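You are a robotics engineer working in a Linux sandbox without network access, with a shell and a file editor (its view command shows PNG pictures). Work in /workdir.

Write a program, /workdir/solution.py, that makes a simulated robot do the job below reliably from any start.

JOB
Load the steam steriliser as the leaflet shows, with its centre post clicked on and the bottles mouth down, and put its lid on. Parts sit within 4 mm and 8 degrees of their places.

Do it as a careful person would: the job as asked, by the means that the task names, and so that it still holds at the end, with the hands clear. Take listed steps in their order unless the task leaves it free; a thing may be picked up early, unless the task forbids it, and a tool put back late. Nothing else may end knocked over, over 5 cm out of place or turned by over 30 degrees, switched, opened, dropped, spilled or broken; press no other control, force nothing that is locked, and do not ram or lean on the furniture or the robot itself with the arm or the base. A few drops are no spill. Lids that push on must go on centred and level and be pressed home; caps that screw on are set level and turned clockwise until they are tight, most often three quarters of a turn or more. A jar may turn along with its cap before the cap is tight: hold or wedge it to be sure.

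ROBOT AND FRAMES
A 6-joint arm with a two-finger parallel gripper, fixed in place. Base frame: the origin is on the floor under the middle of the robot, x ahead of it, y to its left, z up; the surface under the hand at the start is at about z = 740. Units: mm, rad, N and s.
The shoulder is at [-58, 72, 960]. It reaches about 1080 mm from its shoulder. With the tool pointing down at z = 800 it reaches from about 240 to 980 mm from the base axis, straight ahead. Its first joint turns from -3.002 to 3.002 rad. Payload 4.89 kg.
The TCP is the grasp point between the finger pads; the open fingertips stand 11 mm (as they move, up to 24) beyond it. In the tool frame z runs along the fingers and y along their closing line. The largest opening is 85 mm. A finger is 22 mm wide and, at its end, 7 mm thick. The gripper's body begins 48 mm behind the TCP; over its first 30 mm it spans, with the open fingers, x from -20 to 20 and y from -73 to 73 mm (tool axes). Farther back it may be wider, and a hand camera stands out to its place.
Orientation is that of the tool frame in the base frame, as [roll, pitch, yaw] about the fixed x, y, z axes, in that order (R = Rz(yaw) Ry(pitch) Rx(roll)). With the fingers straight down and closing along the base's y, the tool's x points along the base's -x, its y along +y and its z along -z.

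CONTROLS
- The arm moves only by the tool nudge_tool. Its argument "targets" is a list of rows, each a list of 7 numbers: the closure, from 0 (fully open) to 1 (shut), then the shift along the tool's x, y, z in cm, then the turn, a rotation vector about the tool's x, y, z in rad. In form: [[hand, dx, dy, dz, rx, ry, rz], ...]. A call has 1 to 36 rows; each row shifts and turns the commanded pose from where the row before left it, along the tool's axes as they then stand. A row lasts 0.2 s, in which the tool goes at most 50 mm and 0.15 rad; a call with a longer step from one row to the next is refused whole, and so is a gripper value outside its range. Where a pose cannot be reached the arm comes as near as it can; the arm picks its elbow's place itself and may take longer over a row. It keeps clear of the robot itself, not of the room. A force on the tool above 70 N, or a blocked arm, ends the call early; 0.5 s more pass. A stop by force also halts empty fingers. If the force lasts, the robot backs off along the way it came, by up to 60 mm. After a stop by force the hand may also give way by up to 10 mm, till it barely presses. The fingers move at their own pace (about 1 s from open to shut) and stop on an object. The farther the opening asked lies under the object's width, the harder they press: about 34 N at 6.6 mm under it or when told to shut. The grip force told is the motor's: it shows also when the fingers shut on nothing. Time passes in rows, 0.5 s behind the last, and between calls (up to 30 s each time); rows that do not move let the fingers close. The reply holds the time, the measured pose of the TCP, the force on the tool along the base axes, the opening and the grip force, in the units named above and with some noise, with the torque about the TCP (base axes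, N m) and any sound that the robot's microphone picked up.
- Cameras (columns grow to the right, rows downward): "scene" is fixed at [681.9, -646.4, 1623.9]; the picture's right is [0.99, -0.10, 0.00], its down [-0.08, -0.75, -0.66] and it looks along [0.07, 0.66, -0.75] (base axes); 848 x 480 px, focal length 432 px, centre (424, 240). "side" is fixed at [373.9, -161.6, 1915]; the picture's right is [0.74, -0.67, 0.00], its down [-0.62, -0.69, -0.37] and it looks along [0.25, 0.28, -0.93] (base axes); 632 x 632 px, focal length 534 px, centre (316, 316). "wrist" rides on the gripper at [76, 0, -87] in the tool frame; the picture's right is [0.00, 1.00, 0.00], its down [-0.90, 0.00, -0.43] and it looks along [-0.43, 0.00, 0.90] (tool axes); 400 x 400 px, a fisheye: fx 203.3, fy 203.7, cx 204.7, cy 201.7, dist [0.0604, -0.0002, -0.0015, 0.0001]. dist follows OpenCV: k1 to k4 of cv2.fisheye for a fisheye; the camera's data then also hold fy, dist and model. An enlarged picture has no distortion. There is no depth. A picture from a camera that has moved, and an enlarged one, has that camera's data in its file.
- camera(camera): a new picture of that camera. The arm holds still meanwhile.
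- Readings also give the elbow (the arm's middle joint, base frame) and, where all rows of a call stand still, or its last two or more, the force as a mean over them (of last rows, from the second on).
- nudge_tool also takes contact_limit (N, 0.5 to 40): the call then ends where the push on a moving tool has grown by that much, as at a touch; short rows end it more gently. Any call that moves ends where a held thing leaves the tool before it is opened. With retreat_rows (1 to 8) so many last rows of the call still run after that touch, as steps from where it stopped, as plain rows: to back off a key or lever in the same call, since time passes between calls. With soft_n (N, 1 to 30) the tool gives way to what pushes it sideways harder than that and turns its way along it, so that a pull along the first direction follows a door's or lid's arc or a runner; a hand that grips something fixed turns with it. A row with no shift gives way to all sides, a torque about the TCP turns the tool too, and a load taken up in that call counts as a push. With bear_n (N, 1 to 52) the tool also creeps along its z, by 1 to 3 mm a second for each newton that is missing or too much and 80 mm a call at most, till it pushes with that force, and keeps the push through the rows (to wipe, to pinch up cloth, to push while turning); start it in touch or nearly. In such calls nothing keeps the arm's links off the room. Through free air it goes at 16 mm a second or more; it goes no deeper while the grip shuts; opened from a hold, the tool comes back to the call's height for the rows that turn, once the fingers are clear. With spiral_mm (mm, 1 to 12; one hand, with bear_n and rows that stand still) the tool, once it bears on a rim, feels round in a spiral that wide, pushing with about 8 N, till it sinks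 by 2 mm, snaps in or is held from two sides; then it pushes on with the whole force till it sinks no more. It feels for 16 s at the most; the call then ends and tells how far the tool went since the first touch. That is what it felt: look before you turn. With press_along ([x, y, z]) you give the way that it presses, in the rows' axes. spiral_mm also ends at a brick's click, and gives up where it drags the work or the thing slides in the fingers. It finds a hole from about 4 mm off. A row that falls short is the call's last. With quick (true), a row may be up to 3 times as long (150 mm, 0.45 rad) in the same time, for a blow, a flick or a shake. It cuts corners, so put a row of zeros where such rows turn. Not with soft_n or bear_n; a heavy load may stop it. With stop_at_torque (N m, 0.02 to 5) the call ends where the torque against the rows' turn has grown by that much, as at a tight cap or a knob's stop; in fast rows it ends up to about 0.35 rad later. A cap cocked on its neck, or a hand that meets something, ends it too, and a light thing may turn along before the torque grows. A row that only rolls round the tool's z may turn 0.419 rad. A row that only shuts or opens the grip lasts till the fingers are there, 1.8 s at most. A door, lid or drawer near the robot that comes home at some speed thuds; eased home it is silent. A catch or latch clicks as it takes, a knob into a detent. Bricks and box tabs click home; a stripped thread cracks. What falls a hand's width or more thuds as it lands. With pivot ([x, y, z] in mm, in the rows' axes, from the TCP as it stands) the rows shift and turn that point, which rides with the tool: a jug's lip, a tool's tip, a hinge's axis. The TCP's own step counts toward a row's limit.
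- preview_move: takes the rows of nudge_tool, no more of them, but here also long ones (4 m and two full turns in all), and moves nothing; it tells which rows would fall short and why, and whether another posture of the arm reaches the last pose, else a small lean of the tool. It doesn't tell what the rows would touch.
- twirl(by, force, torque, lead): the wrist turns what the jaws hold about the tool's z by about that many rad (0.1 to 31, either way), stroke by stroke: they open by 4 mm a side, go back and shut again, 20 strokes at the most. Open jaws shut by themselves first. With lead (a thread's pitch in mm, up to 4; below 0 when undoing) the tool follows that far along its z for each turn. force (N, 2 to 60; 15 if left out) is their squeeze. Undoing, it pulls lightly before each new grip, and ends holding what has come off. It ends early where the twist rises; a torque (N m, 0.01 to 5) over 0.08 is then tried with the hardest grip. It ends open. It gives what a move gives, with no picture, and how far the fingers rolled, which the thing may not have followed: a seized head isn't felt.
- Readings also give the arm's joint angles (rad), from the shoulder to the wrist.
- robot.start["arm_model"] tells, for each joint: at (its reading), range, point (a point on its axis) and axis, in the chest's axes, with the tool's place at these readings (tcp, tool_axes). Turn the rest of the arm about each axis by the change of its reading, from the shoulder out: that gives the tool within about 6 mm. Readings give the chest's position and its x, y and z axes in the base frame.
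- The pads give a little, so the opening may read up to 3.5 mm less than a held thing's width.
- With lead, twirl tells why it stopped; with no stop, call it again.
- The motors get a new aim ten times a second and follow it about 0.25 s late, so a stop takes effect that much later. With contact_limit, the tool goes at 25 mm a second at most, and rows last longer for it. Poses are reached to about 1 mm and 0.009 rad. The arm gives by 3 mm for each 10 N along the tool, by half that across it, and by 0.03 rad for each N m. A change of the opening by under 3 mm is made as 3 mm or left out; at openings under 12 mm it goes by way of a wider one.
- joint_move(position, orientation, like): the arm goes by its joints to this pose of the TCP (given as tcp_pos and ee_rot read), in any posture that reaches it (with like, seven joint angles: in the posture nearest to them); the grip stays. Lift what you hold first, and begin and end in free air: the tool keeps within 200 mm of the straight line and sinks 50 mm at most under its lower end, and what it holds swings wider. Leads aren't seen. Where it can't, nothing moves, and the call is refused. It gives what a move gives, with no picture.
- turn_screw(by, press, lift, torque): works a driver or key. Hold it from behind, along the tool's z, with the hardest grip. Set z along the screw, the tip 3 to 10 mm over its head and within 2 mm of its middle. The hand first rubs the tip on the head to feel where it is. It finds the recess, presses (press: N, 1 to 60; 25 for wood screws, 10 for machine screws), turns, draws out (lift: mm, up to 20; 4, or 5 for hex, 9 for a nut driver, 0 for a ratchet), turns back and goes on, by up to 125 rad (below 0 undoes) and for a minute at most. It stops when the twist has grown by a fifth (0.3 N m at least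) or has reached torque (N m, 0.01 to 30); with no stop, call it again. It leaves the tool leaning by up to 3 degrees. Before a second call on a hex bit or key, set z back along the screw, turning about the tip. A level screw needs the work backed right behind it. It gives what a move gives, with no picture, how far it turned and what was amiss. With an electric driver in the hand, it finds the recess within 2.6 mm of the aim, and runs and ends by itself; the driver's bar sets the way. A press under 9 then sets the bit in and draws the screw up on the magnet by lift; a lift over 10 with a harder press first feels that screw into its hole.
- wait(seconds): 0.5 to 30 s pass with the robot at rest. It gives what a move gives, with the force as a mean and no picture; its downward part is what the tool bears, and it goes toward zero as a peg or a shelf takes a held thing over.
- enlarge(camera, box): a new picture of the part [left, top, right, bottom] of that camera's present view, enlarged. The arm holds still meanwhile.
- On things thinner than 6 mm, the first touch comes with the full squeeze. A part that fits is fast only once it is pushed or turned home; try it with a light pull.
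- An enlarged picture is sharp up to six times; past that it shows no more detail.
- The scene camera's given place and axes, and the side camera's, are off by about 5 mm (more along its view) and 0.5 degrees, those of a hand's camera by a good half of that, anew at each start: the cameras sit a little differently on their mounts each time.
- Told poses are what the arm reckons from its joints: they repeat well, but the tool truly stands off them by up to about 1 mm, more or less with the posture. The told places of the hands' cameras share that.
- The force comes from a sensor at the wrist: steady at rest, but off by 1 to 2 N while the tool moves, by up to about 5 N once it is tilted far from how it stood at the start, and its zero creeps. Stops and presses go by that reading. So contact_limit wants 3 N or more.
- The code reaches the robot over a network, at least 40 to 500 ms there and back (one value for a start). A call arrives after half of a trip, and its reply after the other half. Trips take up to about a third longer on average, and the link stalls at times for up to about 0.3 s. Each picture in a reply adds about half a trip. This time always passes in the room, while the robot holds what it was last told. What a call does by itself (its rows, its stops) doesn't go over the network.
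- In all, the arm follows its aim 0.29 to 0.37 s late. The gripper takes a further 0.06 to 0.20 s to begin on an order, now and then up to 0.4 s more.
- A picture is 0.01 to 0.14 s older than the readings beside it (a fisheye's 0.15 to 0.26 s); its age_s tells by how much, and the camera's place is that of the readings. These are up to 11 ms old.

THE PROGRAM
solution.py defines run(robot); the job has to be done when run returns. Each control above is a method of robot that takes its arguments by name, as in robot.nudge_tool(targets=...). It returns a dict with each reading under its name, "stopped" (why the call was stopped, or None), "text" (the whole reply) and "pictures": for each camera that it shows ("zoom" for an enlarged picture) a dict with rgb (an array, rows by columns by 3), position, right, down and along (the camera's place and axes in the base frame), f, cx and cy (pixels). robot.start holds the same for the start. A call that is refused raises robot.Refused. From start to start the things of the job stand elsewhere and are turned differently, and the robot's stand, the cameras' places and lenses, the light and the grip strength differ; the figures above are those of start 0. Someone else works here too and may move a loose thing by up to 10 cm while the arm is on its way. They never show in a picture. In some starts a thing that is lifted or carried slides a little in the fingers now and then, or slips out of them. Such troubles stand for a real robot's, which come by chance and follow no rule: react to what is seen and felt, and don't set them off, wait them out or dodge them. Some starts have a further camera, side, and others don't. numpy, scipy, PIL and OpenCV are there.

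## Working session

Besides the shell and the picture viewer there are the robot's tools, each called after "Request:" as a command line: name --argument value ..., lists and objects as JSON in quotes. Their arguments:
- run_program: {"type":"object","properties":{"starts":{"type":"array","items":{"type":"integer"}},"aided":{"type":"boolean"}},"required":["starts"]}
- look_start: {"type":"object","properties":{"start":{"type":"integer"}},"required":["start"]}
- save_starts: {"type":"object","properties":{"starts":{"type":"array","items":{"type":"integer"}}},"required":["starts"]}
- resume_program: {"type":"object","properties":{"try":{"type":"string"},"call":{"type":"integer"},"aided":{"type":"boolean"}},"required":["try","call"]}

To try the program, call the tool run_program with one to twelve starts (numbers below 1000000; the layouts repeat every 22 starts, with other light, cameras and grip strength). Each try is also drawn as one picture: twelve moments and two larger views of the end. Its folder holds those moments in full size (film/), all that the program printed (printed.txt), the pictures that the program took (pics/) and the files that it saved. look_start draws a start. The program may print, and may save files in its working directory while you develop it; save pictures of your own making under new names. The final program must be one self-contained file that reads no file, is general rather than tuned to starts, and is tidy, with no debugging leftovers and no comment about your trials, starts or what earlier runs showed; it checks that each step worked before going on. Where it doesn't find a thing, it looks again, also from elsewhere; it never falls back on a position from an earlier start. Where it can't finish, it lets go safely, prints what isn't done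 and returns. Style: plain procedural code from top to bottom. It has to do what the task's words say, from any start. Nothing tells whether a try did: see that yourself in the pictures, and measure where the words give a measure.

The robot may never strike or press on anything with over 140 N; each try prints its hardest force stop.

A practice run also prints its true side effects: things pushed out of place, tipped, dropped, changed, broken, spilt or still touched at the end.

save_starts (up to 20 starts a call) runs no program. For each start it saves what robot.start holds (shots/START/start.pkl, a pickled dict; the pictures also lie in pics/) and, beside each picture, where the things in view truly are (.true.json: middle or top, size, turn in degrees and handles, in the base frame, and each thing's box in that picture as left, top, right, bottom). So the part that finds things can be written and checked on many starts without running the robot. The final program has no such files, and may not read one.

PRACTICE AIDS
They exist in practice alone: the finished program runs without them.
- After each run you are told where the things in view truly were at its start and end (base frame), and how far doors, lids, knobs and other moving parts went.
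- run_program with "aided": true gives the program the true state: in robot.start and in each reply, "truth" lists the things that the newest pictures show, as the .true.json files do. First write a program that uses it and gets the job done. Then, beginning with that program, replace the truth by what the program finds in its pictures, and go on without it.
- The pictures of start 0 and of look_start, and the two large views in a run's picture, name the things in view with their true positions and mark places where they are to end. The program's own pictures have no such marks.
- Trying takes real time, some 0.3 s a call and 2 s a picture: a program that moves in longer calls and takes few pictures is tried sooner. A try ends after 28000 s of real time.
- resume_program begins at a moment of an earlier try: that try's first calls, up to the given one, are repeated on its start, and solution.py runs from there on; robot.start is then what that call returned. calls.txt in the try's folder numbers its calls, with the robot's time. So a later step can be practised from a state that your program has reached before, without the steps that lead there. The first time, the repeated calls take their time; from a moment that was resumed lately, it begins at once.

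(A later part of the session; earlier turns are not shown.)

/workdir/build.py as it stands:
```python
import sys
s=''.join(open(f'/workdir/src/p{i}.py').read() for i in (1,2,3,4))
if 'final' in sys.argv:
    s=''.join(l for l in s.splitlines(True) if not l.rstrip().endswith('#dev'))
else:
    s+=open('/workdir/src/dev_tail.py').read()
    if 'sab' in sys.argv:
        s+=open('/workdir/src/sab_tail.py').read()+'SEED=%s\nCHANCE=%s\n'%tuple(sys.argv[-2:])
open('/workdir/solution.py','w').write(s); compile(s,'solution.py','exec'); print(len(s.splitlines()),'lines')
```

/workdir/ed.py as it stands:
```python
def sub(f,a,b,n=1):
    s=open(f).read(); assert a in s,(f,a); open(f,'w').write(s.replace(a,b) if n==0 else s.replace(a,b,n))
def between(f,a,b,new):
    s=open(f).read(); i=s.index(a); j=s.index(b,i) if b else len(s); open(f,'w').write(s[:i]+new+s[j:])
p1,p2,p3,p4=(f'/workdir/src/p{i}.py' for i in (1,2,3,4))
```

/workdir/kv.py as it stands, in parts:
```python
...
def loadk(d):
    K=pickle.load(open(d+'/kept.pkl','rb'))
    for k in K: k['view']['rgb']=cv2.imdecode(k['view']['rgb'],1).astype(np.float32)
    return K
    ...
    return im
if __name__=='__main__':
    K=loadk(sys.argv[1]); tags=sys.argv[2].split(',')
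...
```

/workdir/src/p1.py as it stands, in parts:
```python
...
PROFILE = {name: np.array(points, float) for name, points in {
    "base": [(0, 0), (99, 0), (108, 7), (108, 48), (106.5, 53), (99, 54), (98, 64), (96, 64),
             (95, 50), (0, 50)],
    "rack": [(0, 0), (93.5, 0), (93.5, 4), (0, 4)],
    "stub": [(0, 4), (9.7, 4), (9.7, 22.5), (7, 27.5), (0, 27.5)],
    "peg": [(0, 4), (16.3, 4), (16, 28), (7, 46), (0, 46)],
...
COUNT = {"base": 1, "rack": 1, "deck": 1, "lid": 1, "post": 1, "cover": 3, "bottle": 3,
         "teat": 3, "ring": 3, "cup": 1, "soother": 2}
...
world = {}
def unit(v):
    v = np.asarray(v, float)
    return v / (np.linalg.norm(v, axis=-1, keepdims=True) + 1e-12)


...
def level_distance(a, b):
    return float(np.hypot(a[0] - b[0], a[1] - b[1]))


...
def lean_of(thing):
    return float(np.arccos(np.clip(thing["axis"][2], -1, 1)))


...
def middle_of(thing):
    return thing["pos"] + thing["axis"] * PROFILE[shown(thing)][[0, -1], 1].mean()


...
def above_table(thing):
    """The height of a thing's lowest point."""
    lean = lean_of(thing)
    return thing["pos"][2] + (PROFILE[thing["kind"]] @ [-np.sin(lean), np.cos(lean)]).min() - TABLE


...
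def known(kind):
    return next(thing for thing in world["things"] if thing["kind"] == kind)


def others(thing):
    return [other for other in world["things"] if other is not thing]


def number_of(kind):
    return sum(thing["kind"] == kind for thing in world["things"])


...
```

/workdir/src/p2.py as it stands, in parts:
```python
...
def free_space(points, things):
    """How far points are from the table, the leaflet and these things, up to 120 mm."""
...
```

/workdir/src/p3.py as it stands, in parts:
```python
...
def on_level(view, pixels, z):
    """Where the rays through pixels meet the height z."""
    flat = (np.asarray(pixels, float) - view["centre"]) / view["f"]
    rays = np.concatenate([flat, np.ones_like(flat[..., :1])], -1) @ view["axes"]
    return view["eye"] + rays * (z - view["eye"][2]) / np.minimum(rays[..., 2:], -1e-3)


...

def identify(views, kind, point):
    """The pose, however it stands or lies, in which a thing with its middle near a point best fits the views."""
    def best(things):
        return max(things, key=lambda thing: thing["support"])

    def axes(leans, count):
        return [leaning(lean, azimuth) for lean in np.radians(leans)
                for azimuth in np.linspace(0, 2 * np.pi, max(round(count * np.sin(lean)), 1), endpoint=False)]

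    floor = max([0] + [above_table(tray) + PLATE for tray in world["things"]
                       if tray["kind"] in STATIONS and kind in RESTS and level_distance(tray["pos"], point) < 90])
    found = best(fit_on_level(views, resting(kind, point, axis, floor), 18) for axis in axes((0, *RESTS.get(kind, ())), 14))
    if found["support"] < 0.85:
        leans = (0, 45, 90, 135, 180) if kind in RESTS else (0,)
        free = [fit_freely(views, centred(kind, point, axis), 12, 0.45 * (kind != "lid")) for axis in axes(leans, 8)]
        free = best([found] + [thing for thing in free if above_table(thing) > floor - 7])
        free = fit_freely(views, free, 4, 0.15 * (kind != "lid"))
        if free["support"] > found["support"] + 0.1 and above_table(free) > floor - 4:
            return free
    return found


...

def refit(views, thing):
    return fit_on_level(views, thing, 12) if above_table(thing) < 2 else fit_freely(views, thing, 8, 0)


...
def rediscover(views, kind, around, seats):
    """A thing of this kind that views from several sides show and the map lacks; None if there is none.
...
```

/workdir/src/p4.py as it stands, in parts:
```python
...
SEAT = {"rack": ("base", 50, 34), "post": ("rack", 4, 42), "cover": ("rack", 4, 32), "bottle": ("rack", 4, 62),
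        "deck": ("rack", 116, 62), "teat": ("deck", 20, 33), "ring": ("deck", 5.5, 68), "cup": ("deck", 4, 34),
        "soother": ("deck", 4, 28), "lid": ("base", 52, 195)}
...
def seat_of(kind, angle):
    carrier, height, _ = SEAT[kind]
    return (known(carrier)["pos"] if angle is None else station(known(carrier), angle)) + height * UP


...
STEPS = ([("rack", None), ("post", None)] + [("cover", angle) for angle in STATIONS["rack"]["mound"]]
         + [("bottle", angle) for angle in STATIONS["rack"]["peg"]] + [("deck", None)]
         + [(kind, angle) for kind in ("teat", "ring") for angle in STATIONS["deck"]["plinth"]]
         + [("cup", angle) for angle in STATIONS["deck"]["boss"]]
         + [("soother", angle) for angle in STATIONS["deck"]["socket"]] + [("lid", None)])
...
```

View /workdir/tmp/s.png

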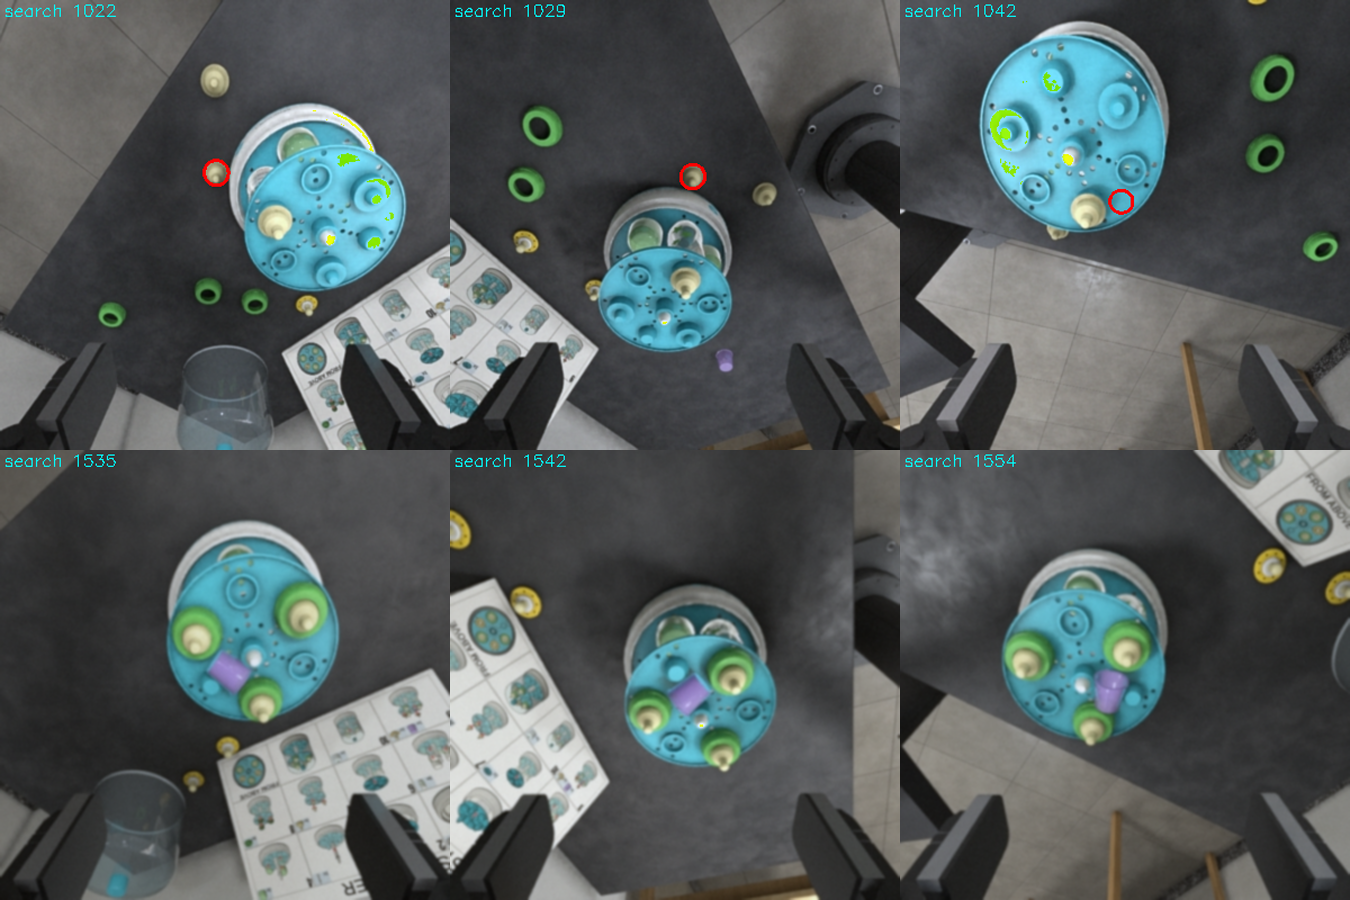

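```bash
cd /workdir; python3 - <<'E'
from ed import *
sub(p3,'''def identify(views, kind, point):''','''def unblocked(views, point, things):
    """The views in which none of these things stands in the line of sight to a point; all of them if there is none."""
    way = np.arange(30, 300, 3.0)[:, None]
    return [view for view in views if free_space(point + way * unit(view["eye"] - point), things).min() > 0] or views


def identify(views, kind, point):''')
sub(p3,'''    floor = max([0] + [above_table(tray)''','''    views = unblocked(views, point, world["things"])
    floor = max([0] + [above_table(tray)''')
sub(p3,'''def refit(views, thing):
''','''def refit(views, thing):
    views = unblocked(views, middle_of(thing), others(thing))
''')
E
python3 build.py; cat > t33.py <<'E'
# replay rediscovery on the first three search views after each drop; compare old and new results
import sys,glob,re,time; args=sys.argv[1:]; sys.argv=['x']
exec(open('kv.py').read().split("if __name__")[0])
log=lambda *a:None
for d in sorted(sum([glob.glob('runs/'+a+'*') for a in args],[])):
    K=loadk(d); S=[k for k in K if k['tag']=='search']; seen=set()
    for i in range(0,len(S)-2,3):
        tri=S[i:i+3]; kind=tri[0]['step'][0]; world.update(things=tri[0]['things'],leaflet=tri[0]['leaflet'])
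        if number_of(kind)>=COUNT[kind] or tri[0]['step'] in seen or not number_of('base'): continue
        seen.add(tri[0]['step']); world['centre']=known('base')['pos']; V=[k['view'] for k in tri]
        place=np.mean([on_level(v,(200,200),800) for v in V],0)
        built=[t['kind'] for t in world['things'] if 'placed' in t]
        f=rediscover(V,kind,place,[seat_of(kind,a) for s,a in STEPS if s==kind and SEAT[kind][0] in built])
        old=[t for t in (S[i+3]['things'] if i+3<len(S) else [])]
        T=[t for k in tri for t in k['truth'] or [] if t['name'].endswith(kind)]
        err=f and T and min(level_distance(t['centre'],f['pos']+f['axis']*PROFILE[kind][-1,1]/2) for t in T)
        print(d[5:].replace('_start','/'),kind,f and '%.2f lean %d h %d'%(f['support'],np.degrees(lean_of(f)),above_table(f)),'err %.0f'%err if err else '',end=' | ',flush=True)
E
(timeout 560 python3 t33.py 019 > tmp/a.txt 2>&1 &  timeout 560 python3 t33.py 021 018_start3 018_start4 > tmp/b.txt 2>&1; wait); cat tmp/a.txt; echo; cat tmp/b.txt
```

```text
1842 lines
019/0 rack 0.97 lean 0 h 0 err 1 | 019/0 cover 0.71 lean 0 h 54 err 0 | 019/0 cover 0.91 lean 0 h 0 err 1 | 019/0 bottle 0.92 lean 0 h 54 err 1 | 019/0 ring 0.97 lean 180 h 0 err 0 | 019/0 lid 1.00 lean 0 h 0 err 2 | 019/1 post 0.87 lean 90 h 0  | 019/10 rack 0.96 lean 0 h 0 err 1 | 019/10 post 0.94 lean 90 h 0  | 019/10 cover 0.77 lean 0 h 0 err 0 | 019/10 cover 0.86 lean 114 h 0 err 1 | 019/10 cover 0.93 lean 0 h 0 err 0 | 019/10 cup 0.88 lean 0 h 0  | 019/10 lid 0.91 lean 0 h 0 err 1 | 019/13 rack 0.82 lean 0 h 0 err 2 | 019/13 ring 0.92 lean 0 h 171 err 1 | 019/13 cup 0.78 lean 97 h 0  | 019/13 lid 0.94 lean 0 h 52 err 2 | 019/2 post 0.95 lean 90 h 0  | 019/2 cover 0.80 lean 0 h 0 err 1 | 019/2 bottle 0.82 lean 0 h 0 err 1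 | 019/2 bottle 0.74 lean 0 h 54 err 1 | 019/2 ring 0.97 lean 0 h 0 err 0 | 019/2 ring 0.92 lean 0 h 0 err 1 | 019/2 lid 0.95 lean 0 h 52 err 1 | 019/4 post 1.00 lean 90 h 0  | 019/4 bottle 0.84 lean 0 h 0 err 0 | 019/4 cup 0.93 lean 0 h 0  | 019/4 lid 1.00 lean 0 h 0 err 1 | 019/5 rack 0.96 lean 0 h 0 err 1 | 019/5 post 0.96 lean 90 h 0  | 019/5 cover 0.80 lean 114 h 0 err 1 | 019/5 deck 0.97 lean 16 h 0 err 5 | 019/5 teat 0.92 lean 16 h 185 err 1 | 019/5 cup 0.93 lean 0 h 170  | 019/5 soother 0.90 lean 0 h 170  | 019/6 rack 0.80 lean 0 h 0 err 2 | 019/6 post None  | 019/6 bottle None  | 019/6 deck 0.80 lean 0 h 0 err 0 | 019/6 teat 0.79 lean 0 h 0 err 1 | 019/6 ring 0.74 lean 0 h 0 err 1 | 019/6 ring 0.89 lean 0 h 0 err 1 | 
018/3 bottle 0.66 lean 90 h 0 err 3 | 018/3 bottle 0.74 lean 90 h 0 err 2 | 018/3 ring 0.96 lean 0 h 0 err 0 | 018/3 cup 0.88 lean 0 h 0  | 018/3 soother 0.78 lean 117 h 0  | 018/4 cover 0.71 lean 0 h 0 err 1 | 018/4 bottle 0.83 lean 0 h 54 err 0 | 018/4 teat 0.99 lean 0 h 186 err 1 | 018/4 ring 0.98 lean 180 h 0 err 0 | 018/4 soother 1.00 lean 0 h 0  | 021/1 post 0.96 lean 90 h 0  | 021/1 cover 0.87 lean 0 h 0 err 1 | 021/1 cover 0.80 lean 0 h 0 err 0 | 021/1 cover 0.77 lean 0 h 0 err 1 | 021/1 bottle 0.87 lean 0 h 54 err 1 | 021/1 bottle None  | 021/1 bottle None  | 021/1 deck 0.93 lean 0 h 0 err 2 | 021/1 teat 0.92 lean 0 h 0 err 1 | 021/1 ring 0.97 lean 0 h 171 err 1 | 021/1 soother 0.98 lean 0 h 0  | 021/11 post 0.88 lean 90 h 0  | 021/11 bottle 0.69 lean 90 h 0 err 2 | 021/11 bottle 0.69 lean 90 h 0 err 2 | 021/11 teat 1.00 lean 0 h 186 err 1 | 021/11 soother 0.95 lean 0 h 0  | 021/11 soother 0.95 lean 0 h 0  | 021/11 lid 1.00 lean 0 h 52 err 1 | 021/5 post 0.81 lean 90 h 0  | 021/5 cover 0.91 lean 0 h 0 err 0 | 021/5 cover 0.85 lean 91 h 54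 err 1 | 021/5 deck 0.97 lean 16 h 0 err 5 | 021/5 teat 1.00 lean 0 h 187 err 1 | 021/5 ring 0.94 lean 0 h 0 err 1 | 021/5 cup 0.67 lean 97 h 171  | 021/5 lid 0.92 lean 0 h 0 err 1 | 021/7 post 1.00 lean 90 h 0  | 021/7 bottle 0.77 lean 0 h 54 err 1 | 021/7 deck 0.94 lean 0 h 0 err 1 | 021/7 teat 0.97 lean 21 h 185 err 1 | 021/7 cup 0.95 lean 0 h 170  | 021/7 lid None  | 021/9 cover 0.86 lean 114 h 0 err 0 | 021/9 cover 0.90 lean 0 h 0 err 1 | 021/9 deck 0.93 lean 0 h 0 err 1 | 021/9 teat 0.75 lean 0 h 0 err 4 | 021/9 teat 0.91 lean 0 h 0 err 2 | 021/9 cup 0.93 lean 27 h 169  | 021/9 soother 0.87 lean 117 h 0  | 021/9 soother 0.98 lean 0 h 0  | 021/9 lid 0.97 lean 0 h 0 err 2 | 
```

```bash
cd /workdir; ls; wc -l src/*.py; cat build.py; cat src/p1.py
```

```text
build.py
cal0.npy
dev.py
ed.py
exp_lib.py
geo0.pkl
kv.py
mont.py
overview.txt
pics
runs
shots
solution.py
src
src_bak1
src_bak2
src_bak3
start0
t1.py
t10.py
t11.py
t12.py
t13.py
t14.py
t15.py
t16.py
t17.py
t18.py
t19.py
t2.py
t20.py
t21.py
t22.py
t23.py
t24.py
t25.py
t26.py
t27.py
t28.py
t29.py
t3.py
t30.py
t31.py
t32.py
t33.py
t4.py
t5.py
t6.py
t7.py
t8.py
t9.py
tmp
vis0.py
   48 src/dev_tail.py
   43 src/drop_tail.py
  206 src/p1.py
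  331 src/p2.py
  564 src/p3.py
  693 src/p4.py
   21 src/prev_tail.py
   37 src/sab_tail.py
 1943 total
import sys
s=''.join(open(f'/workdir/src/p{i}.py').read() for i in (1,2,3,4))
if 'final' in sys.argv:
    s=''.join(l for l in s.splitlines(True) if not l.rstrip().endswith('#dev'))
else:
    s+=open('/workdir/src/dev_tail.py').read()
    if 'sab' in sys.argv:
        s+=open('/workdir/src/sab_tail.py').read()+'SEED=%s\nCHANCE=%s\n'%tuple(sys.argv[-2:])
open('/workdir/solution.py','w').write(s); compile(s,'solution.py','exec'); print(len(s.splitlines()),'lines')
"""Load the steam steriliser as its leaflet shows, and put its lid on.

Order: rack, post, covers, bottles, deck, teats, rings, cup, soothers, lid.

Every part is a solid of revolution, found by fitting its outline to pictures of
the wrist camera. A thing is a dict with its kind, "pos" (the middle of its lower
end) and "axis". A hand pose is [x, y, z, yaw, tilt, roll]: the camera looks toward
the yaw, a positive tilt swings the fingers that way, and the roll takes the jaws'
closing line off the level. Units are mm, rad and N, in the base frame.
"""
import itertools

import cv2
import numpy as np
from scipy.ndimage import binary_fill_holes
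from scipy.optimize import least_squares
from scipy.spatial.transform import Rotation

# ---------------------------------------------------------------- the parts

TABLE = 740.0
UP = np.array([0.0, 0.0, 1.0])

# (radius, height) from the lower end to the upper one
PROFILE = {name: np.array(points, float) for name, points in {
    "base": [(0, 0), (99, 0), (108, 7), (108, 48), (106.5, 53), (99, 54), (98, 64), (96, 64),
             (95, 50), (0, 50)],
    "rack": [(0, 0), (93.5, 0), (93.5, 4), (0, 4)],
    "stub": [(0, 4), (9.7, 4), (9.7, 22.5), (7, 27.5), (0, 27.5)],
    "peg": [(0, 4), (16.3, 4), (16, 28), (7, 46), (0, 46)],
    "mound": [(0, 4), (24.5, 4), (24.5, 9), (18, 16), (0, 16)],
    "deck": [(0, 0), (92.3, 0), (92.3, 8), (90, 8), (90, 4), (0, 4)],
    "hub": [(0, 4), (13, 4), (13, 31), (0, 31)],
    "plinth": [(0, 4), (18.5, 4), (18.5, 20), (9, 20), (9, 27), (5, 32), (0, 32)],
    "socket": [(0, 4), (16, 4), (16, 11), (0, 11)],
    "boss": [(0, 4), (16, 4), (14.5, 12), (9, 18.5), (0, 18.5)],
    "lid": [(0, 0), (104, 0), (99, 168), (90, 181), (0, 184)],
    "knob": [(0, 184), (16.6, 184), (16.6, 208), (15, 211), (0, 211)],
    "post": [(0, 0), (16, 0), (16, 3.5), (14, 7.5), (14, 28.5), (11, 36), (11, 104), (15, 110),
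             (15, 113), (8, 114), (8, 147), (3.8, 155), (0, 155)],
    "cover": [(0, 0), (26.8, 0), (26.7, 15), (25.5, 28), (21.5, 39), (19, 42), (11, 46.5), (0, 47.5)],
    "bottle": [(0, 0), (19.8, 0), (19.8, 17), (26.8, 25), (26.8, 103), (25, 105.5), (0, 105.5)],
    "bottle side": [(0, 0), (18.6, 0), (18.6, 17), (25, 23), (25, 102.5), (23.5, 104.8), (0, 104.8)],
    "bottle end": [(0, 103), (26.7, 103), (26.7, 103.5), (25, 105.5), (0, 105.5)],
    "teat": [(0, 0), (19, 0), (19, 2.3), (14.6, 2.3), (14.6, 10), (12.6, 15.6), (6.8, 22.2),
             (4.9, 26.7), (5.7, 32.6), (4.1, 35.3), (0, 35.8)],
    "ring": [(0, 0), (26.5, 0), (26.5, 8.2), (24.1, 8.6), (24.1, 18), (22.8, 20.1), (0, 20.1)],
    "cup": [(0, 0), (19.4, 0), (19.4, 2), (18.2, 2), (14.9, 36.7), (0, 36.7)],
    "soother": [(0, 0), (11, 0), (11, 9), (21, 9.5), (21, 11.5), (11.5, 12.5), (11.5, 18), (5.8, 18),
                (5, 26.5), (7.4, 35.5), (5.5, 41), (0, 42.5)],
}.items()}

# What stands on the trays: the middle piece, and the stations by their angle in degrees
MIDDLE = {"rack": "stub", "deck": "hub", "lid": "knob"}
STATION_RADIUS = 61.0
STATIONS = {
    "rack": {"peg": (90, 210, 330), "mound": (30, 150, 270)},
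    "deck": {"plinth": (90, 210, 330), "socket": (30, 150), "boss": (270,)},
}
PLATE = 4.0
HOLES = np.array([(r * np.cos(a), r * np.sin(a), PLATE) for r, angles in (
    (26.0, range(0, 360, 30)), (36.1, range(30, 390, 60)), (79.1, range(30, 390, 60)),
    (84.1, range(22, 382, 60)), (84.1, range(38, 398, 60))) for a in np.radians(angles)])
LEAFLET_HALF_WIDTH, LEAFLET_DEPTH, LEAFLET_HEIGHT = 210.0, 156.0, 252.0

COUNT = {"base": 1, "rack": 1, "deck": 1, "lid": 1, "post": 1, "cover": 3, "bottle": 3,
         "teat": 3, "ring": 3, "cup": 1, "soother": 2}
COLOUR = {"base": "white", "rack": "teal", "deck": "teal", "lid": "teal", "post": "white",
          "cover": "green", "bottle": "white", "teat": "yellow", "ring": "green",
          "cup": "purple", "soother": "yellow"}

# The angles from upright, in degrees, at which a fallen part comes to rest
RESTS = {"post": (90.5,), "cover": (91, 114, 180), "bottle": (90, 180), "teat": (113,), "ring": (104, 180),
         "cup": (97, 180), "soother": (117,)}

# The robot, its latest reading, the camera's mount and all that has been found
world = {}


def unit(v):
    v = np.asarray(v, float)
    return v / (np.linalg.norm(v, axis=-1, keepdims=True) + 1e-12)


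def heading(angle):
    return np.stack([np.cos(angle), np.sin(angle), np.zeros_like(angle)], -1)


def wrap(angle, period=2 * np.pi):
    return (angle + period / 2) % period - period / 2


def level_distance(a, b):
    return float(np.hypot(a[0] - b[0], a[1] - b[1]))


def leaning(lean, azimuth):
    return np.cos(lean) * UP + np.sin(lean) * heading(azimuth)


def lean_of(thing):
    return float(np.arccos(np.clip(thing["axis"][2], -1, 1)))


def shown(thing):
    """The piece of a thing that shows well in pictures: of the clear ones, not all does."""
    if thing["kind"] == "bottle":
        return "bottle end" if lean_of(thing) < 0.3 else "bottle side"
    return "knob" if thing["kind"] == "lid" else thing["kind"]


def middle_of(thing):
    return thing["pos"] + thing["axis"] * PROFILE[shown(thing)][[0, -1], 1].mean()


def size_of(thing):
    profile = PROFILE[shown(thing)]
    return np.hypot(profile[:, 0].max(), np.ptp(profile[:, 1]) / 2)


def spread(thing):
    """How far a thing reaches out from its middle, on the level."""
    profile = PROFILE[thing["kind"]]
    return np.hypot(profile[:, 0].max(), np.sin(lean_of(thing)) * profile[-1, 1] / 2)


def above_table(thing):
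    """The height of a thing's lowest point."""
    lean = lean_of(thing)
    return thing["pos"][2] + (PROFILE[thing["kind"]] @ [-np.sin(lean), np.cos(lean)]).min() - TABLE


def centred(kind, middle, axis=UP):
    """A thing with its middle at a point."""
    thing = {"kind": kind, "pos": np.zeros(3), "axis": axis}
    return {**thing, "pos": middle - middle_of(thing)}


def resting(kind, middle, axis=UP, floor=0.0):
    """A thing that rests on the table, or on a floor so far above it, with its middle over a point."""
    thing = centred(kind, np.r_[middle[:2], TABLE], axis)
    return {**thing, "pos": thing["pos"] + (floor - above_table(thing)) * UP}


def station(tray, degrees):
    return tray["pos"] + STATION_RADIUS * heading(tray["yaw"] + np.radians(degrees))


def known(kind):
    return next(thing for thing in world["things"] if thing["kind"] == kind)


def others(thing):
    return [other for other in world["things"] if other is not thing]


def number_of(kind):
    return sum(thing["kind"] == kind for thing in world["things"])


def loose(kind):
    return [thing for thing in world["things"] if thing["kind"] == kind and "placed" not in thing]


def solids(thing):
    """The (profile name, position) of each round piece that a thing is made of."""
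    kind = thing["kind"]
    pieces = [(kind, thing["pos"])]
    if kind in MIDDLE:
        pieces.append((MIDDLE[kind], thing["pos"]))
    if "yaw" in thing:
        pieces += [(name, station(thing, a)) for name, angles in STATIONS[kind].items() for a in angles]
    return pieces


def within(profile, r, z):
    """Whether the points (r, z) lie inside a profile."""
    inside = np.zeros(np.shape(r), bool)
    for (r0, z0), (r1, z1) in zip(profile[:-1], profile[1:]):
        if z0 != z1:
            inside ^= ((z0 <= z) != (z1 <= z)) & (r < r0 + (z - z0) * (r1 - r0) / (z1 - z0))
    return inside


def solid_distance(name, pos, axis, points):
    """Distance of points from a round piece; below zero inside it."""
    profile = PROFILE[name]
    z = (points - pos) @ axis
    r = np.linalg.norm(points - pos - z[:, None] * axis, axis=1)
    step = np.diff(profile, axis=0)
    offset = np.stack([r, z], 1)[:, None] - profile[:-1]
    along = np.clip((offset * step).sum(2) / (step ** 2).sum(1), 0, 1)
    distance = np.linalg.norm(offset - along[..., None] * step, axis=2).min(1)
    return np.where(within(profile, r, z), -distance, distance)


def leaflet_distance(points):
    """Distance of points from the wedge that the standing leaflet fills."""
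    foot, back = world["leaflet"]
    offset = points - foot
    depth, height = offset @ back, offset[:, 2]
    face = unit([-LEAFLET_HEIGHT, LEAFLET_DEPTH])
    front = np.max([depth * face[0] + height * face[1], -depth, height - LEAFLET_HEIGHT], 0)
    beside = np.abs(offset @ np.cross(UP, back)) - LEAFLET_HALF_WIDTH
    return np.where((front > 0) & (beside > 0), np.hypot(front, beside), np.maximum(front, beside))
```

```bash
cd /workdir; cat src/p2.py
```

```text
# ---------------------------------------------------------------- the arm and the hand

SHOULDER = np.array([60.0, 0.0, 960.0])
MAST = np.array([-82.0, -171.0])  # on the robot's stand, behind the elbow
UPPER_ARM, FOREARM, SIDE_OFFSET, WRIST_LINK, TOOL_LENGTH = 425.0, 392.0, 134.0, 100.0, 242.0
GAPS = (0, 7.9, 16.8, 25.9, 34, 42.8, 50.9, 60, 68, 76.8, 85.2)
FINGER_HALF_WIDTH = 11.0
OPEN = 85.0
LEVELS = np.arange(TABLE, 1320, 12.0)  # the heights at which the hand may travel


class Trouble(Exception):
    """A step didn't go as planned."""


def closure(gap):
    return float(np.interp(gap, GAPS, np.linspace(1, 0, len(GAPS))))


def fingertip(gap):
    """How far the fingertips stand beyond the TCP at an opening."""
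    return float(np.interp(gap, (0, 17, 34.5, 55, 70, 85), (24.2, 24.1, 22.8, 19.8, 16.0, 10.7)))


def hand_pose(point, yaw, tilt=0.0, roll=0.0):
    return np.r_[point, yaw, tilt, roll]


def hand_axes(poses):
    """The tool's x, y and z axes, as rows."""
    yaw, tilt, roll = poses[..., 3], poses[..., 4:5], poses[..., 5:]
    y = np.cos(roll) * heading(yaw + np.pi / 2) + np.sin(roll) * UP
    z = np.sin(tilt) * heading(yaw) + np.cos(tilt) * np.cross(y, heading(yaw))
    return np.stack([np.cross(y, z), y, z], -2)


def bearing(points):
    return np.arctan2(points[..., 1] - SHOULDER[1], points[..., 0] - SHOULDER[0])


def raised(poses, height):
    return poses + np.r_[0, 0, height, 0, 0, 0]


def backed(poses, distance):
    """Poses drawn back along the fingers."""
    return np.concatenate([poses[..., :3] - distance * hand_axes(poses)[..., 2, :], poses[..., 3:]], -1)


def arm(poses):
    """For each pose: how much room the joints have left (below zero: none), and points along the arm."""
    x, _, z = np.moveaxis(hand_axes(poses), 1, 0)
    wrist = poses[:, :3] - TOOL_LENGTH * z
    away = np.linalg.norm((wrist - SHOULDER)[:, :2], axis=1)
    turn = bearing(wrist) - np.arcsin(SIDE_OFFSET / np.maximum(away, SIDE_OFFSET))
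    ahead, side = heading(turn), heading(turn + np.pi / 2)
    link = unit(np.cross(z, side))
    bend = wrist - WRIST_LINK * link
    out, up = ((bend - SHOULDER) * ahead).sum(1), bend[:, 2] - SHOULDER[2]
    reach = np.hypot(out, up)
    lean = np.arctan2(out, up) - np.arccos(np.clip(
        (reach ** 2 + UPPER_ARM ** 2 - FOREARM ** 2) / (2 * reach * UPPER_ARM), -1, 1))
    elbow = SHOULDER + UPPER_ARM * (np.sin(lean)[:, None] * ahead + np.cos(lean)[:, None] * UP)
    twist = np.arctan2(-(x * np.cross(z, link)).sum(1), -(x * link).sum(1))
    twist = turn - poses[:, 3] + wrap(twist - turn + poses[:, 3])
    from_mast = np.min([np.linalg.norm((elbow + offset * side)[:, :2] - MAST, axis=1) for offset in (-10, 65, 140)], 0)
    sideways = (z * side).sum(1)
    room = np.min([(UPPER_ARM + FOREARM - 8 - reach) / 60, (reach - 165) / 40, (away - 200) / 60, (out - 40) / 60,
                   (3.02 - np.abs(twist)) / 0.2, (0.93 - sideways) / 0.15, (0.76 + sideways) / 0.15,
                   (from_mast - 116) / 25, (lean + 0.4) / 0.1], 0)
    end = bend - SIDE_OFFSET * side
    points = [wrist, bend, (bend + end) / 2, end] + [end + share * (elbow - end) for share in (0.2, 0.4, 0.6)]
    return room, np.stack(points, 1)


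def hand_balls(gap):
    """Balls that fill the hand, in tool axes: centres, radii and the clearance that each should have."""
    tip, balls = fingertip(gap), []
    for side in (-1, 1):
        for behind, out, radius, xs in ((3.5, 3.5, 3.5, (-7.5, 0, 7.5)), (11, 5, 5, (-6, 6)), (21, 7.5, 7.5, (-4, 4)),
                                        (33, 11, 11, (0,)), (46, 18, 13, (0,))):
            balls += [(x, side * (gap / 2 + out), tip - behind, radius, 4 + behind / 6) for x in xs]
        balls += [(0, side * (gap / 4 + 35), -48, 17, 12), (0, side * (gap / 8 + 42), -70, 20, 12),
                  (0, side * 22, -68, 20, 12)]
        balls += [(-44, side * 9, z, 13, 12) for z in (-96, -114)]
    balls += [(0, 0, -68, 20, 12), (82, 0, -98, 20, 15), (55, 0, -112, 18, 15)]
    balls += [(0, 0, z, radius, 15) for z, radius in ((-105, 40), (-130, 42), (-160, 45), (-200, 48))]
    balls = np.array(balls, float)
    return balls[:, :3], balls[:, 3], balls[:, 4]


def surface_points(thing):
    """Points spread over a thing."""
    across = unit(np.cross(thing["axis"], [0.31, 0.95, 0.07]))
    frame = np.array([across, np.cross(thing["axis"], across), thing["axis"]])
    profile = PROFILE[thing["kind"]]
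    heights = np.linspace(0, profile[:, 1].max(), int(profile[:, 1].max() / 35) + 2)
    radius = profile[:, 0].max()
    rim = radius * heading(np.linspace(0, 2 * np.pi, int(radius / 5) + 5, endpoint=False))
    return thing["pos"] + (np.r_[rim, rim[::2] / 2][None] + heights[:, None, None] * UP).reshape(-1, 3) @ frame


def free_space(points, things):
    """How far points are from the table, the leaflet and these things, up to 120 mm."""
    flat = points.reshape(-1, 3)
    space = np.minimum(flat[:, 2] - TABLE, 120)
    if world["leaflet"]:
        space = np.minimum(space, leaflet_distance(flat))
    for thing in things:
        for name, pos in solids(thing):
            low, high = PROFILE[name][:, 1].min(), PROFILE[name][:, 1].max()
            size = np.hypot(PROFILE[name][:, 0].max(), (high - low) / 2)
            near = np.linalg.norm(flat - pos - thing["axis"] * (low + high) / 2, axis=1) < size + space
            space[near] = np.minimum(space[near], solid_distance(name, pos, thing["axis"], flat[near]))
    return space.reshape(points.shape[:-1])


def clearances(poses, gap, things, held=None):
    """For each pose: the joints' room, and the clearance of each ball with the one it should have."""
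    centres, radii, wanted = hand_balls(gap)
    if held:
        points = surface_points(held)
        centres, radii, wanted = np.r_[centres, points], np.r_[radii, [0] * len(points)], np.r_[wanted, [15] * len(points)]
    room, links = arm(poses)
    points = np.concatenate([poses[:, None, :3] + centres @ hand_axes(poses), links], 1)
    return room, free_space(points, things) - np.r_[radii, [52] * links.shape[1]], np.r_[wanted, [30] * links.shape[1]]


def awkwardness(pose_lists, gap, things):
    """A cost for each series of poses: high where the hand is cramped or has failed, infinite where it can't be."""
    cost = np.zeros(len(pose_lists[0]))
    for poses in pose_lists:
        alive = np.isfinite(cost)
        if not alive.any():
            break
        poses = poses[alive]
        room, clear, wanted = clearances(poses, gap, things)
        cramped = (np.clip(1 - clear / wanted, 0, 1) ** 2).sum(1) + np.clip(1 - room, 0, 1) ** 2
        for failed in world["failures"]:
            alike = (hand_axes(poses) * hand_axes(failed)).sum(2)[:, 1:].prod(1) ** 8
            cramped += 4 * alike * (np.linalg.norm((poses - failed)[:, :3], axis=1) < 15)
        cost[alive] += np.where((room > 0) & (clear.min(1) > 0.3), cramped, np.inf)
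    return cost


# ---------------------------------------------------------------- moving

def take_reading(reply):
    """Keep the tool's measured frame and its hand pose."""
    pos, axes = np.array(reply["tcp_pos"], float), Rotation.from_euler("xyz", reply["ee_rot"]).as_matrix().T
    rough = reply["joint angles"][0] - reply["joint angles"][6]
    yaw = rough + wrap(np.arctan2(-axes[1, 0], axes[1, 1]) - rough)
    tilt = np.arctan2(axes[2] @ heading(yaw), -axes[0] @ heading(yaw))
    world.update(reply=reply, tool=(pos, axes), pose=hand_pose(pos, yaw, tilt, np.arcsin(axes[1, 2])))
    return reply


def in_tool(thing, pos, axes):
    """A thing as placed in the axes of a tool at pos."""
    local = {**thing, "pos": axes @ (thing["pos"] - pos), "axis": axes @ thing["axis"]}
    if "yaw" in thing:
        local["mark"] = axes @ heading(thing["yaw"])
    return local


def in_room(held, pos, axes):
    """The other way round."""
    thing = {**held, "pos": pos + held["pos"] @ axes, "axis": held["axis"] @ axes}
    if "mark" in thing:
        mark = thing.pop("mark") @ axes
        thing["yaw"] = np.arctan2(mark[1], mark[0])
    return thing


def has_grip():
    return world["reply"]["finger_gap"] > 4 and world["reply"]["finger_force"] > 1.5


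def send(steps, **options):
    """Run rows of shifts and turns at the present grip; the last reply."""
    rows = [[world["closure"], *map(float, step)] for step in steps]
    for first in range(0, len(rows), 36):
        reply = take_reading(world["robot"].nudge_tool(targets=rows[first:first + 36], **options))
        notes(reply)  #dev
        world["clicked"] |= "snap" in reply["text"] or "click" in reply["text"]
        if world["held"] and ("left the tool" in str(reply["stopped"]) or not has_grip()):
            lost = in_room(world["held"], *world["tool"])
            log("LOST", lost["kind"], lost["pos"].round(), round(above_table(lost)), reply["finger_gap"], reply["finger_force"])  #dev
            world.update(held=None, doubt=middle_of(lost), aim=world["tool"])
            raise Trouble(f"the {lost['kind']} slipped out of the fingers")
        if reply["stopped"]:
            world["aim"] = world["tool"]
            if not options:
                world["doubt"] = world["pose"][:3]
                raise Trouble("the hand ran into something")
            break
    return reply


def follow(path, **options):
    """Move through poses, one a row. Rows count from the commanded pose, the aim, which is only estimated."""
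    (pos, axes), steps = world["aim"], []
    for pose in path:
        following = hand_axes(pose)
        steps.append([*axes @ (pose[:3] - pos) / 10, *Rotation.from_matrix(axes @ following.T).as_rotvec()])
        pos, axes = pose[:3], following
    reply = send(steps + [[0] * 6] * 2, **options)
    push = np.linalg.norm(reply["force"])
    if push > 20 and not options:
        send([[*axes @ unit(reply["force"]) * (0.03 * push + 0.5), 0, 0, 0]] + [[0] * 6] * 3)
        world.update(aim=world["tool"], doubt=world["pose"][:3])
        raise Trouble("the hand ran into something")
    miss, twist = world["tool"][0] - pos, Rotation.from_matrix(axes.T @ world["tool"][1]).as_rotvec()
    share = 1 if reply["stopped"] or np.linalg.norm(miss) > 1.3 or np.linalg.norm(twist) > 0.015 else 0.35
    world["aim"] = pos + share * miss, axes @ Rotation.from_rotvec(share * twist).as_matrix()


def straight(start, goal, step):
    count = int(max(np.linalg.norm((goal - start)[:3]) / step, np.linalg.norm((goal - start)[3:]) / 0.08)) + 1
    return np.linspace(start, goal, count + 1)[1:]


def eased(corners, step):
    """Poses, one a row, along a line through these, setting off and arriving gently."""
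    change = np.diff(corners, axis=0)
    rows = np.r_[0, np.cumsum(np.maximum(np.linalg.norm(change[:, :3], axis=1) / step,
                                         np.linalg.norm(change[:, 3:], axis=1) / 0.13))]
    if rows[-1] < 0.02:
        return corners[:0]
    times = rows[-1] * (1 - np.cos(np.linspace(0, np.pi, int(1.6 * rows[-1]) + 3)[1:])) / 2
    return np.array([np.interp(times, rows, column) for column in corners.T]).T


def shift(goal, step=12):
    """Go straight to a pose nearby."""
    for _ in range(3):
        follow(straight(world["pose"], goal, step))
        miss = np.abs(world["pose"] - goal)
        if miss[:3].max() < 1.2 and miss[3:].max() < 0.012:
            return
        log("miss", (world["pose"] - goal).round(3))  #dev
    if miss[:3].max() > 3 or miss[3:].max() > 0.03:
        world["failures"].append(goal)
        raise Trouble("the hand fell short")


def feel(goal, force=5):
    """Go straight toward a pose till something is touched; how far short of it the hand stopped."""
    follow(straight(world["pose"], goal, 3), contact_limit=force)
    return np.linalg.norm((world["pose"] - goal)[:3])


def within_reach(pose):
    """The nearest pose on the same bearing that the arm reaches."""
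    moves = np.array(sorted(range(-400, 300, 10), key=abs))
    poses = pose + np.c_[moves[:, None] * heading(bearing(pose)), np.zeros((len(moves), 3))]
    return poses[np.argmax(arm(poses)[0] > 0.05)]


def sweep(start, goal, relief):
    """Poses round the robot from start to goal, and the way gone at each.

    With relief, from 0 to 1, the hand hangs straighter and at an easier distance in between.
    """
    ends = [np.r_[level_distance(pose, SHOULDER), bearing(pose), pose[2:]] for pose in (start, goal)]
    length = np.linalg.norm((ends[1] - ends[0]) * [1, max(ends[0][0], ends[1][0]), 0, 120, 150, 150]) + 200 * relief
    way = np.linspace(*ends, int(length / 15) + 2)
    easy = np.c_[np.clip(way[:, 0], 480, 760), way[:, 1:4], np.zeros((len(way), 2))]
    way += (easy - way) * relief * np.minimum(1.6 * np.sin(np.linspace(0, np.pi, len(way))), 1)[:, None]
    return np.c_[SHOULDER[:2] + way[:, :1] * heading(way[:, 1])[:, :2], way[:, 2:]], np.linspace(0, length, len(way))


def cheapest_levels(cost):
    """One of LEVELS for each row of costs, in easy steps and at the least sum; None if there is no way through."""
    rise = np.abs(LEVELS[:, None] - LEVELS)
    climb, totals = np.where(rise < 50, 4 * rise + rise ** 2 / 12, np.inf), [cost[0]]
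    for row in cost[1:]:
        totals.append((totals[-1] + climb).min(1) + row)
    chosen = [totals[-1].argmin()]
    for total in totals[-2::-1]:
        chosen.append((total + climb[chosen[-1]]).argmin())
    return LEVELS[chosen[::-1]] if np.isfinite(totals[-1].min()) else None


def route(start, goal, relief):
    """A sweep at heights that clear everything; None if the arm can't follow it.

    A held thing stays low, so that it would not fall far. An empty hand stays as high as the higher end.
    """
    scene = world["reply"]["finger_gap"], world["things"], world["held"]
    track, gone = sweep(start, goal, relief)
    poses = np.repeat(track[:, None], len(LEVELS), 1)
    poses[..., 2] = LEVELS
    room, clear, wanted = clearances(poses.reshape(-1, 6), *scene)
    end_room, (at_start, at_goal), _ = clearances(np.array([start, goal]), *scene)
    needed = np.minimum(wanted + (8 if world["held"] else 25),
                        np.minimum(at_start + gone[:, None] / 3, at_goal + gone[::-1, None] / 3) - 1)
    blocked = (clear.reshape(len(track), len(LEVELS), -1) < needed[:, None]).any(2)
    floor = (np.where(blocked, LEVELS, 0).max(1) - 2.5 * np.abs(gone[:, None] - gone)).max(1)[:, None]
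    room = room.reshape(blocked.shape)
    reached = room > min(end_room.min() - 0.2, 0.1)
    wish = floor if world["held"] else max(start[2], goal[2])
    cost = np.where(reached & (LEVELS > floor), np.abs(LEVELS - wish) + 200 * np.maximum(1 - room, 0), np.inf)
    for end, height in ((0, start[2]), (-1, goal[2])):
        above = LEVELS > height - 6
        cost[end] += np.where(above & (np.cumsum(above & ~reached[end]) == 0), 4 * (LEVELS - height), np.inf)
    heights = cheapest_levels(cost)
    return None if heights is None else np.c_[track[:, :2], heights, track[:, 3:]]


def travel(goal):
    """Go to a pose on a way that keeps clear of everything."""
    start = world["pose"]
    for relief in (0, 0.5, 1):
        track = route(start, goal, relief)
        if track is not None:
            legs = np.array([start, track[0]]), track, np.array([track[-1], goal])
            follow([*itertools.chain(*(eased(leg, 30 if world["held"] else 46) for leg in legs)), goal])
            break
    if np.linalg.norm((world["pose"] - goal)[:3]) > 8 or np.abs(world["pose"] - goal)[3:].max() > 0.2:
        log("short:", track is None, start.round(2), world["pose"].round(2), goal.round(2))  #dev
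        world["failures"].append(goal)
        raise Trouble("the hand didn't get where it should")


def set_gap(gap):
    """Drive the fingers to an opening; the opening that they stop at."""
    world["closure"] = closure(gap)
    return send([[0] * 6] * 5)["finger_gap"]
```

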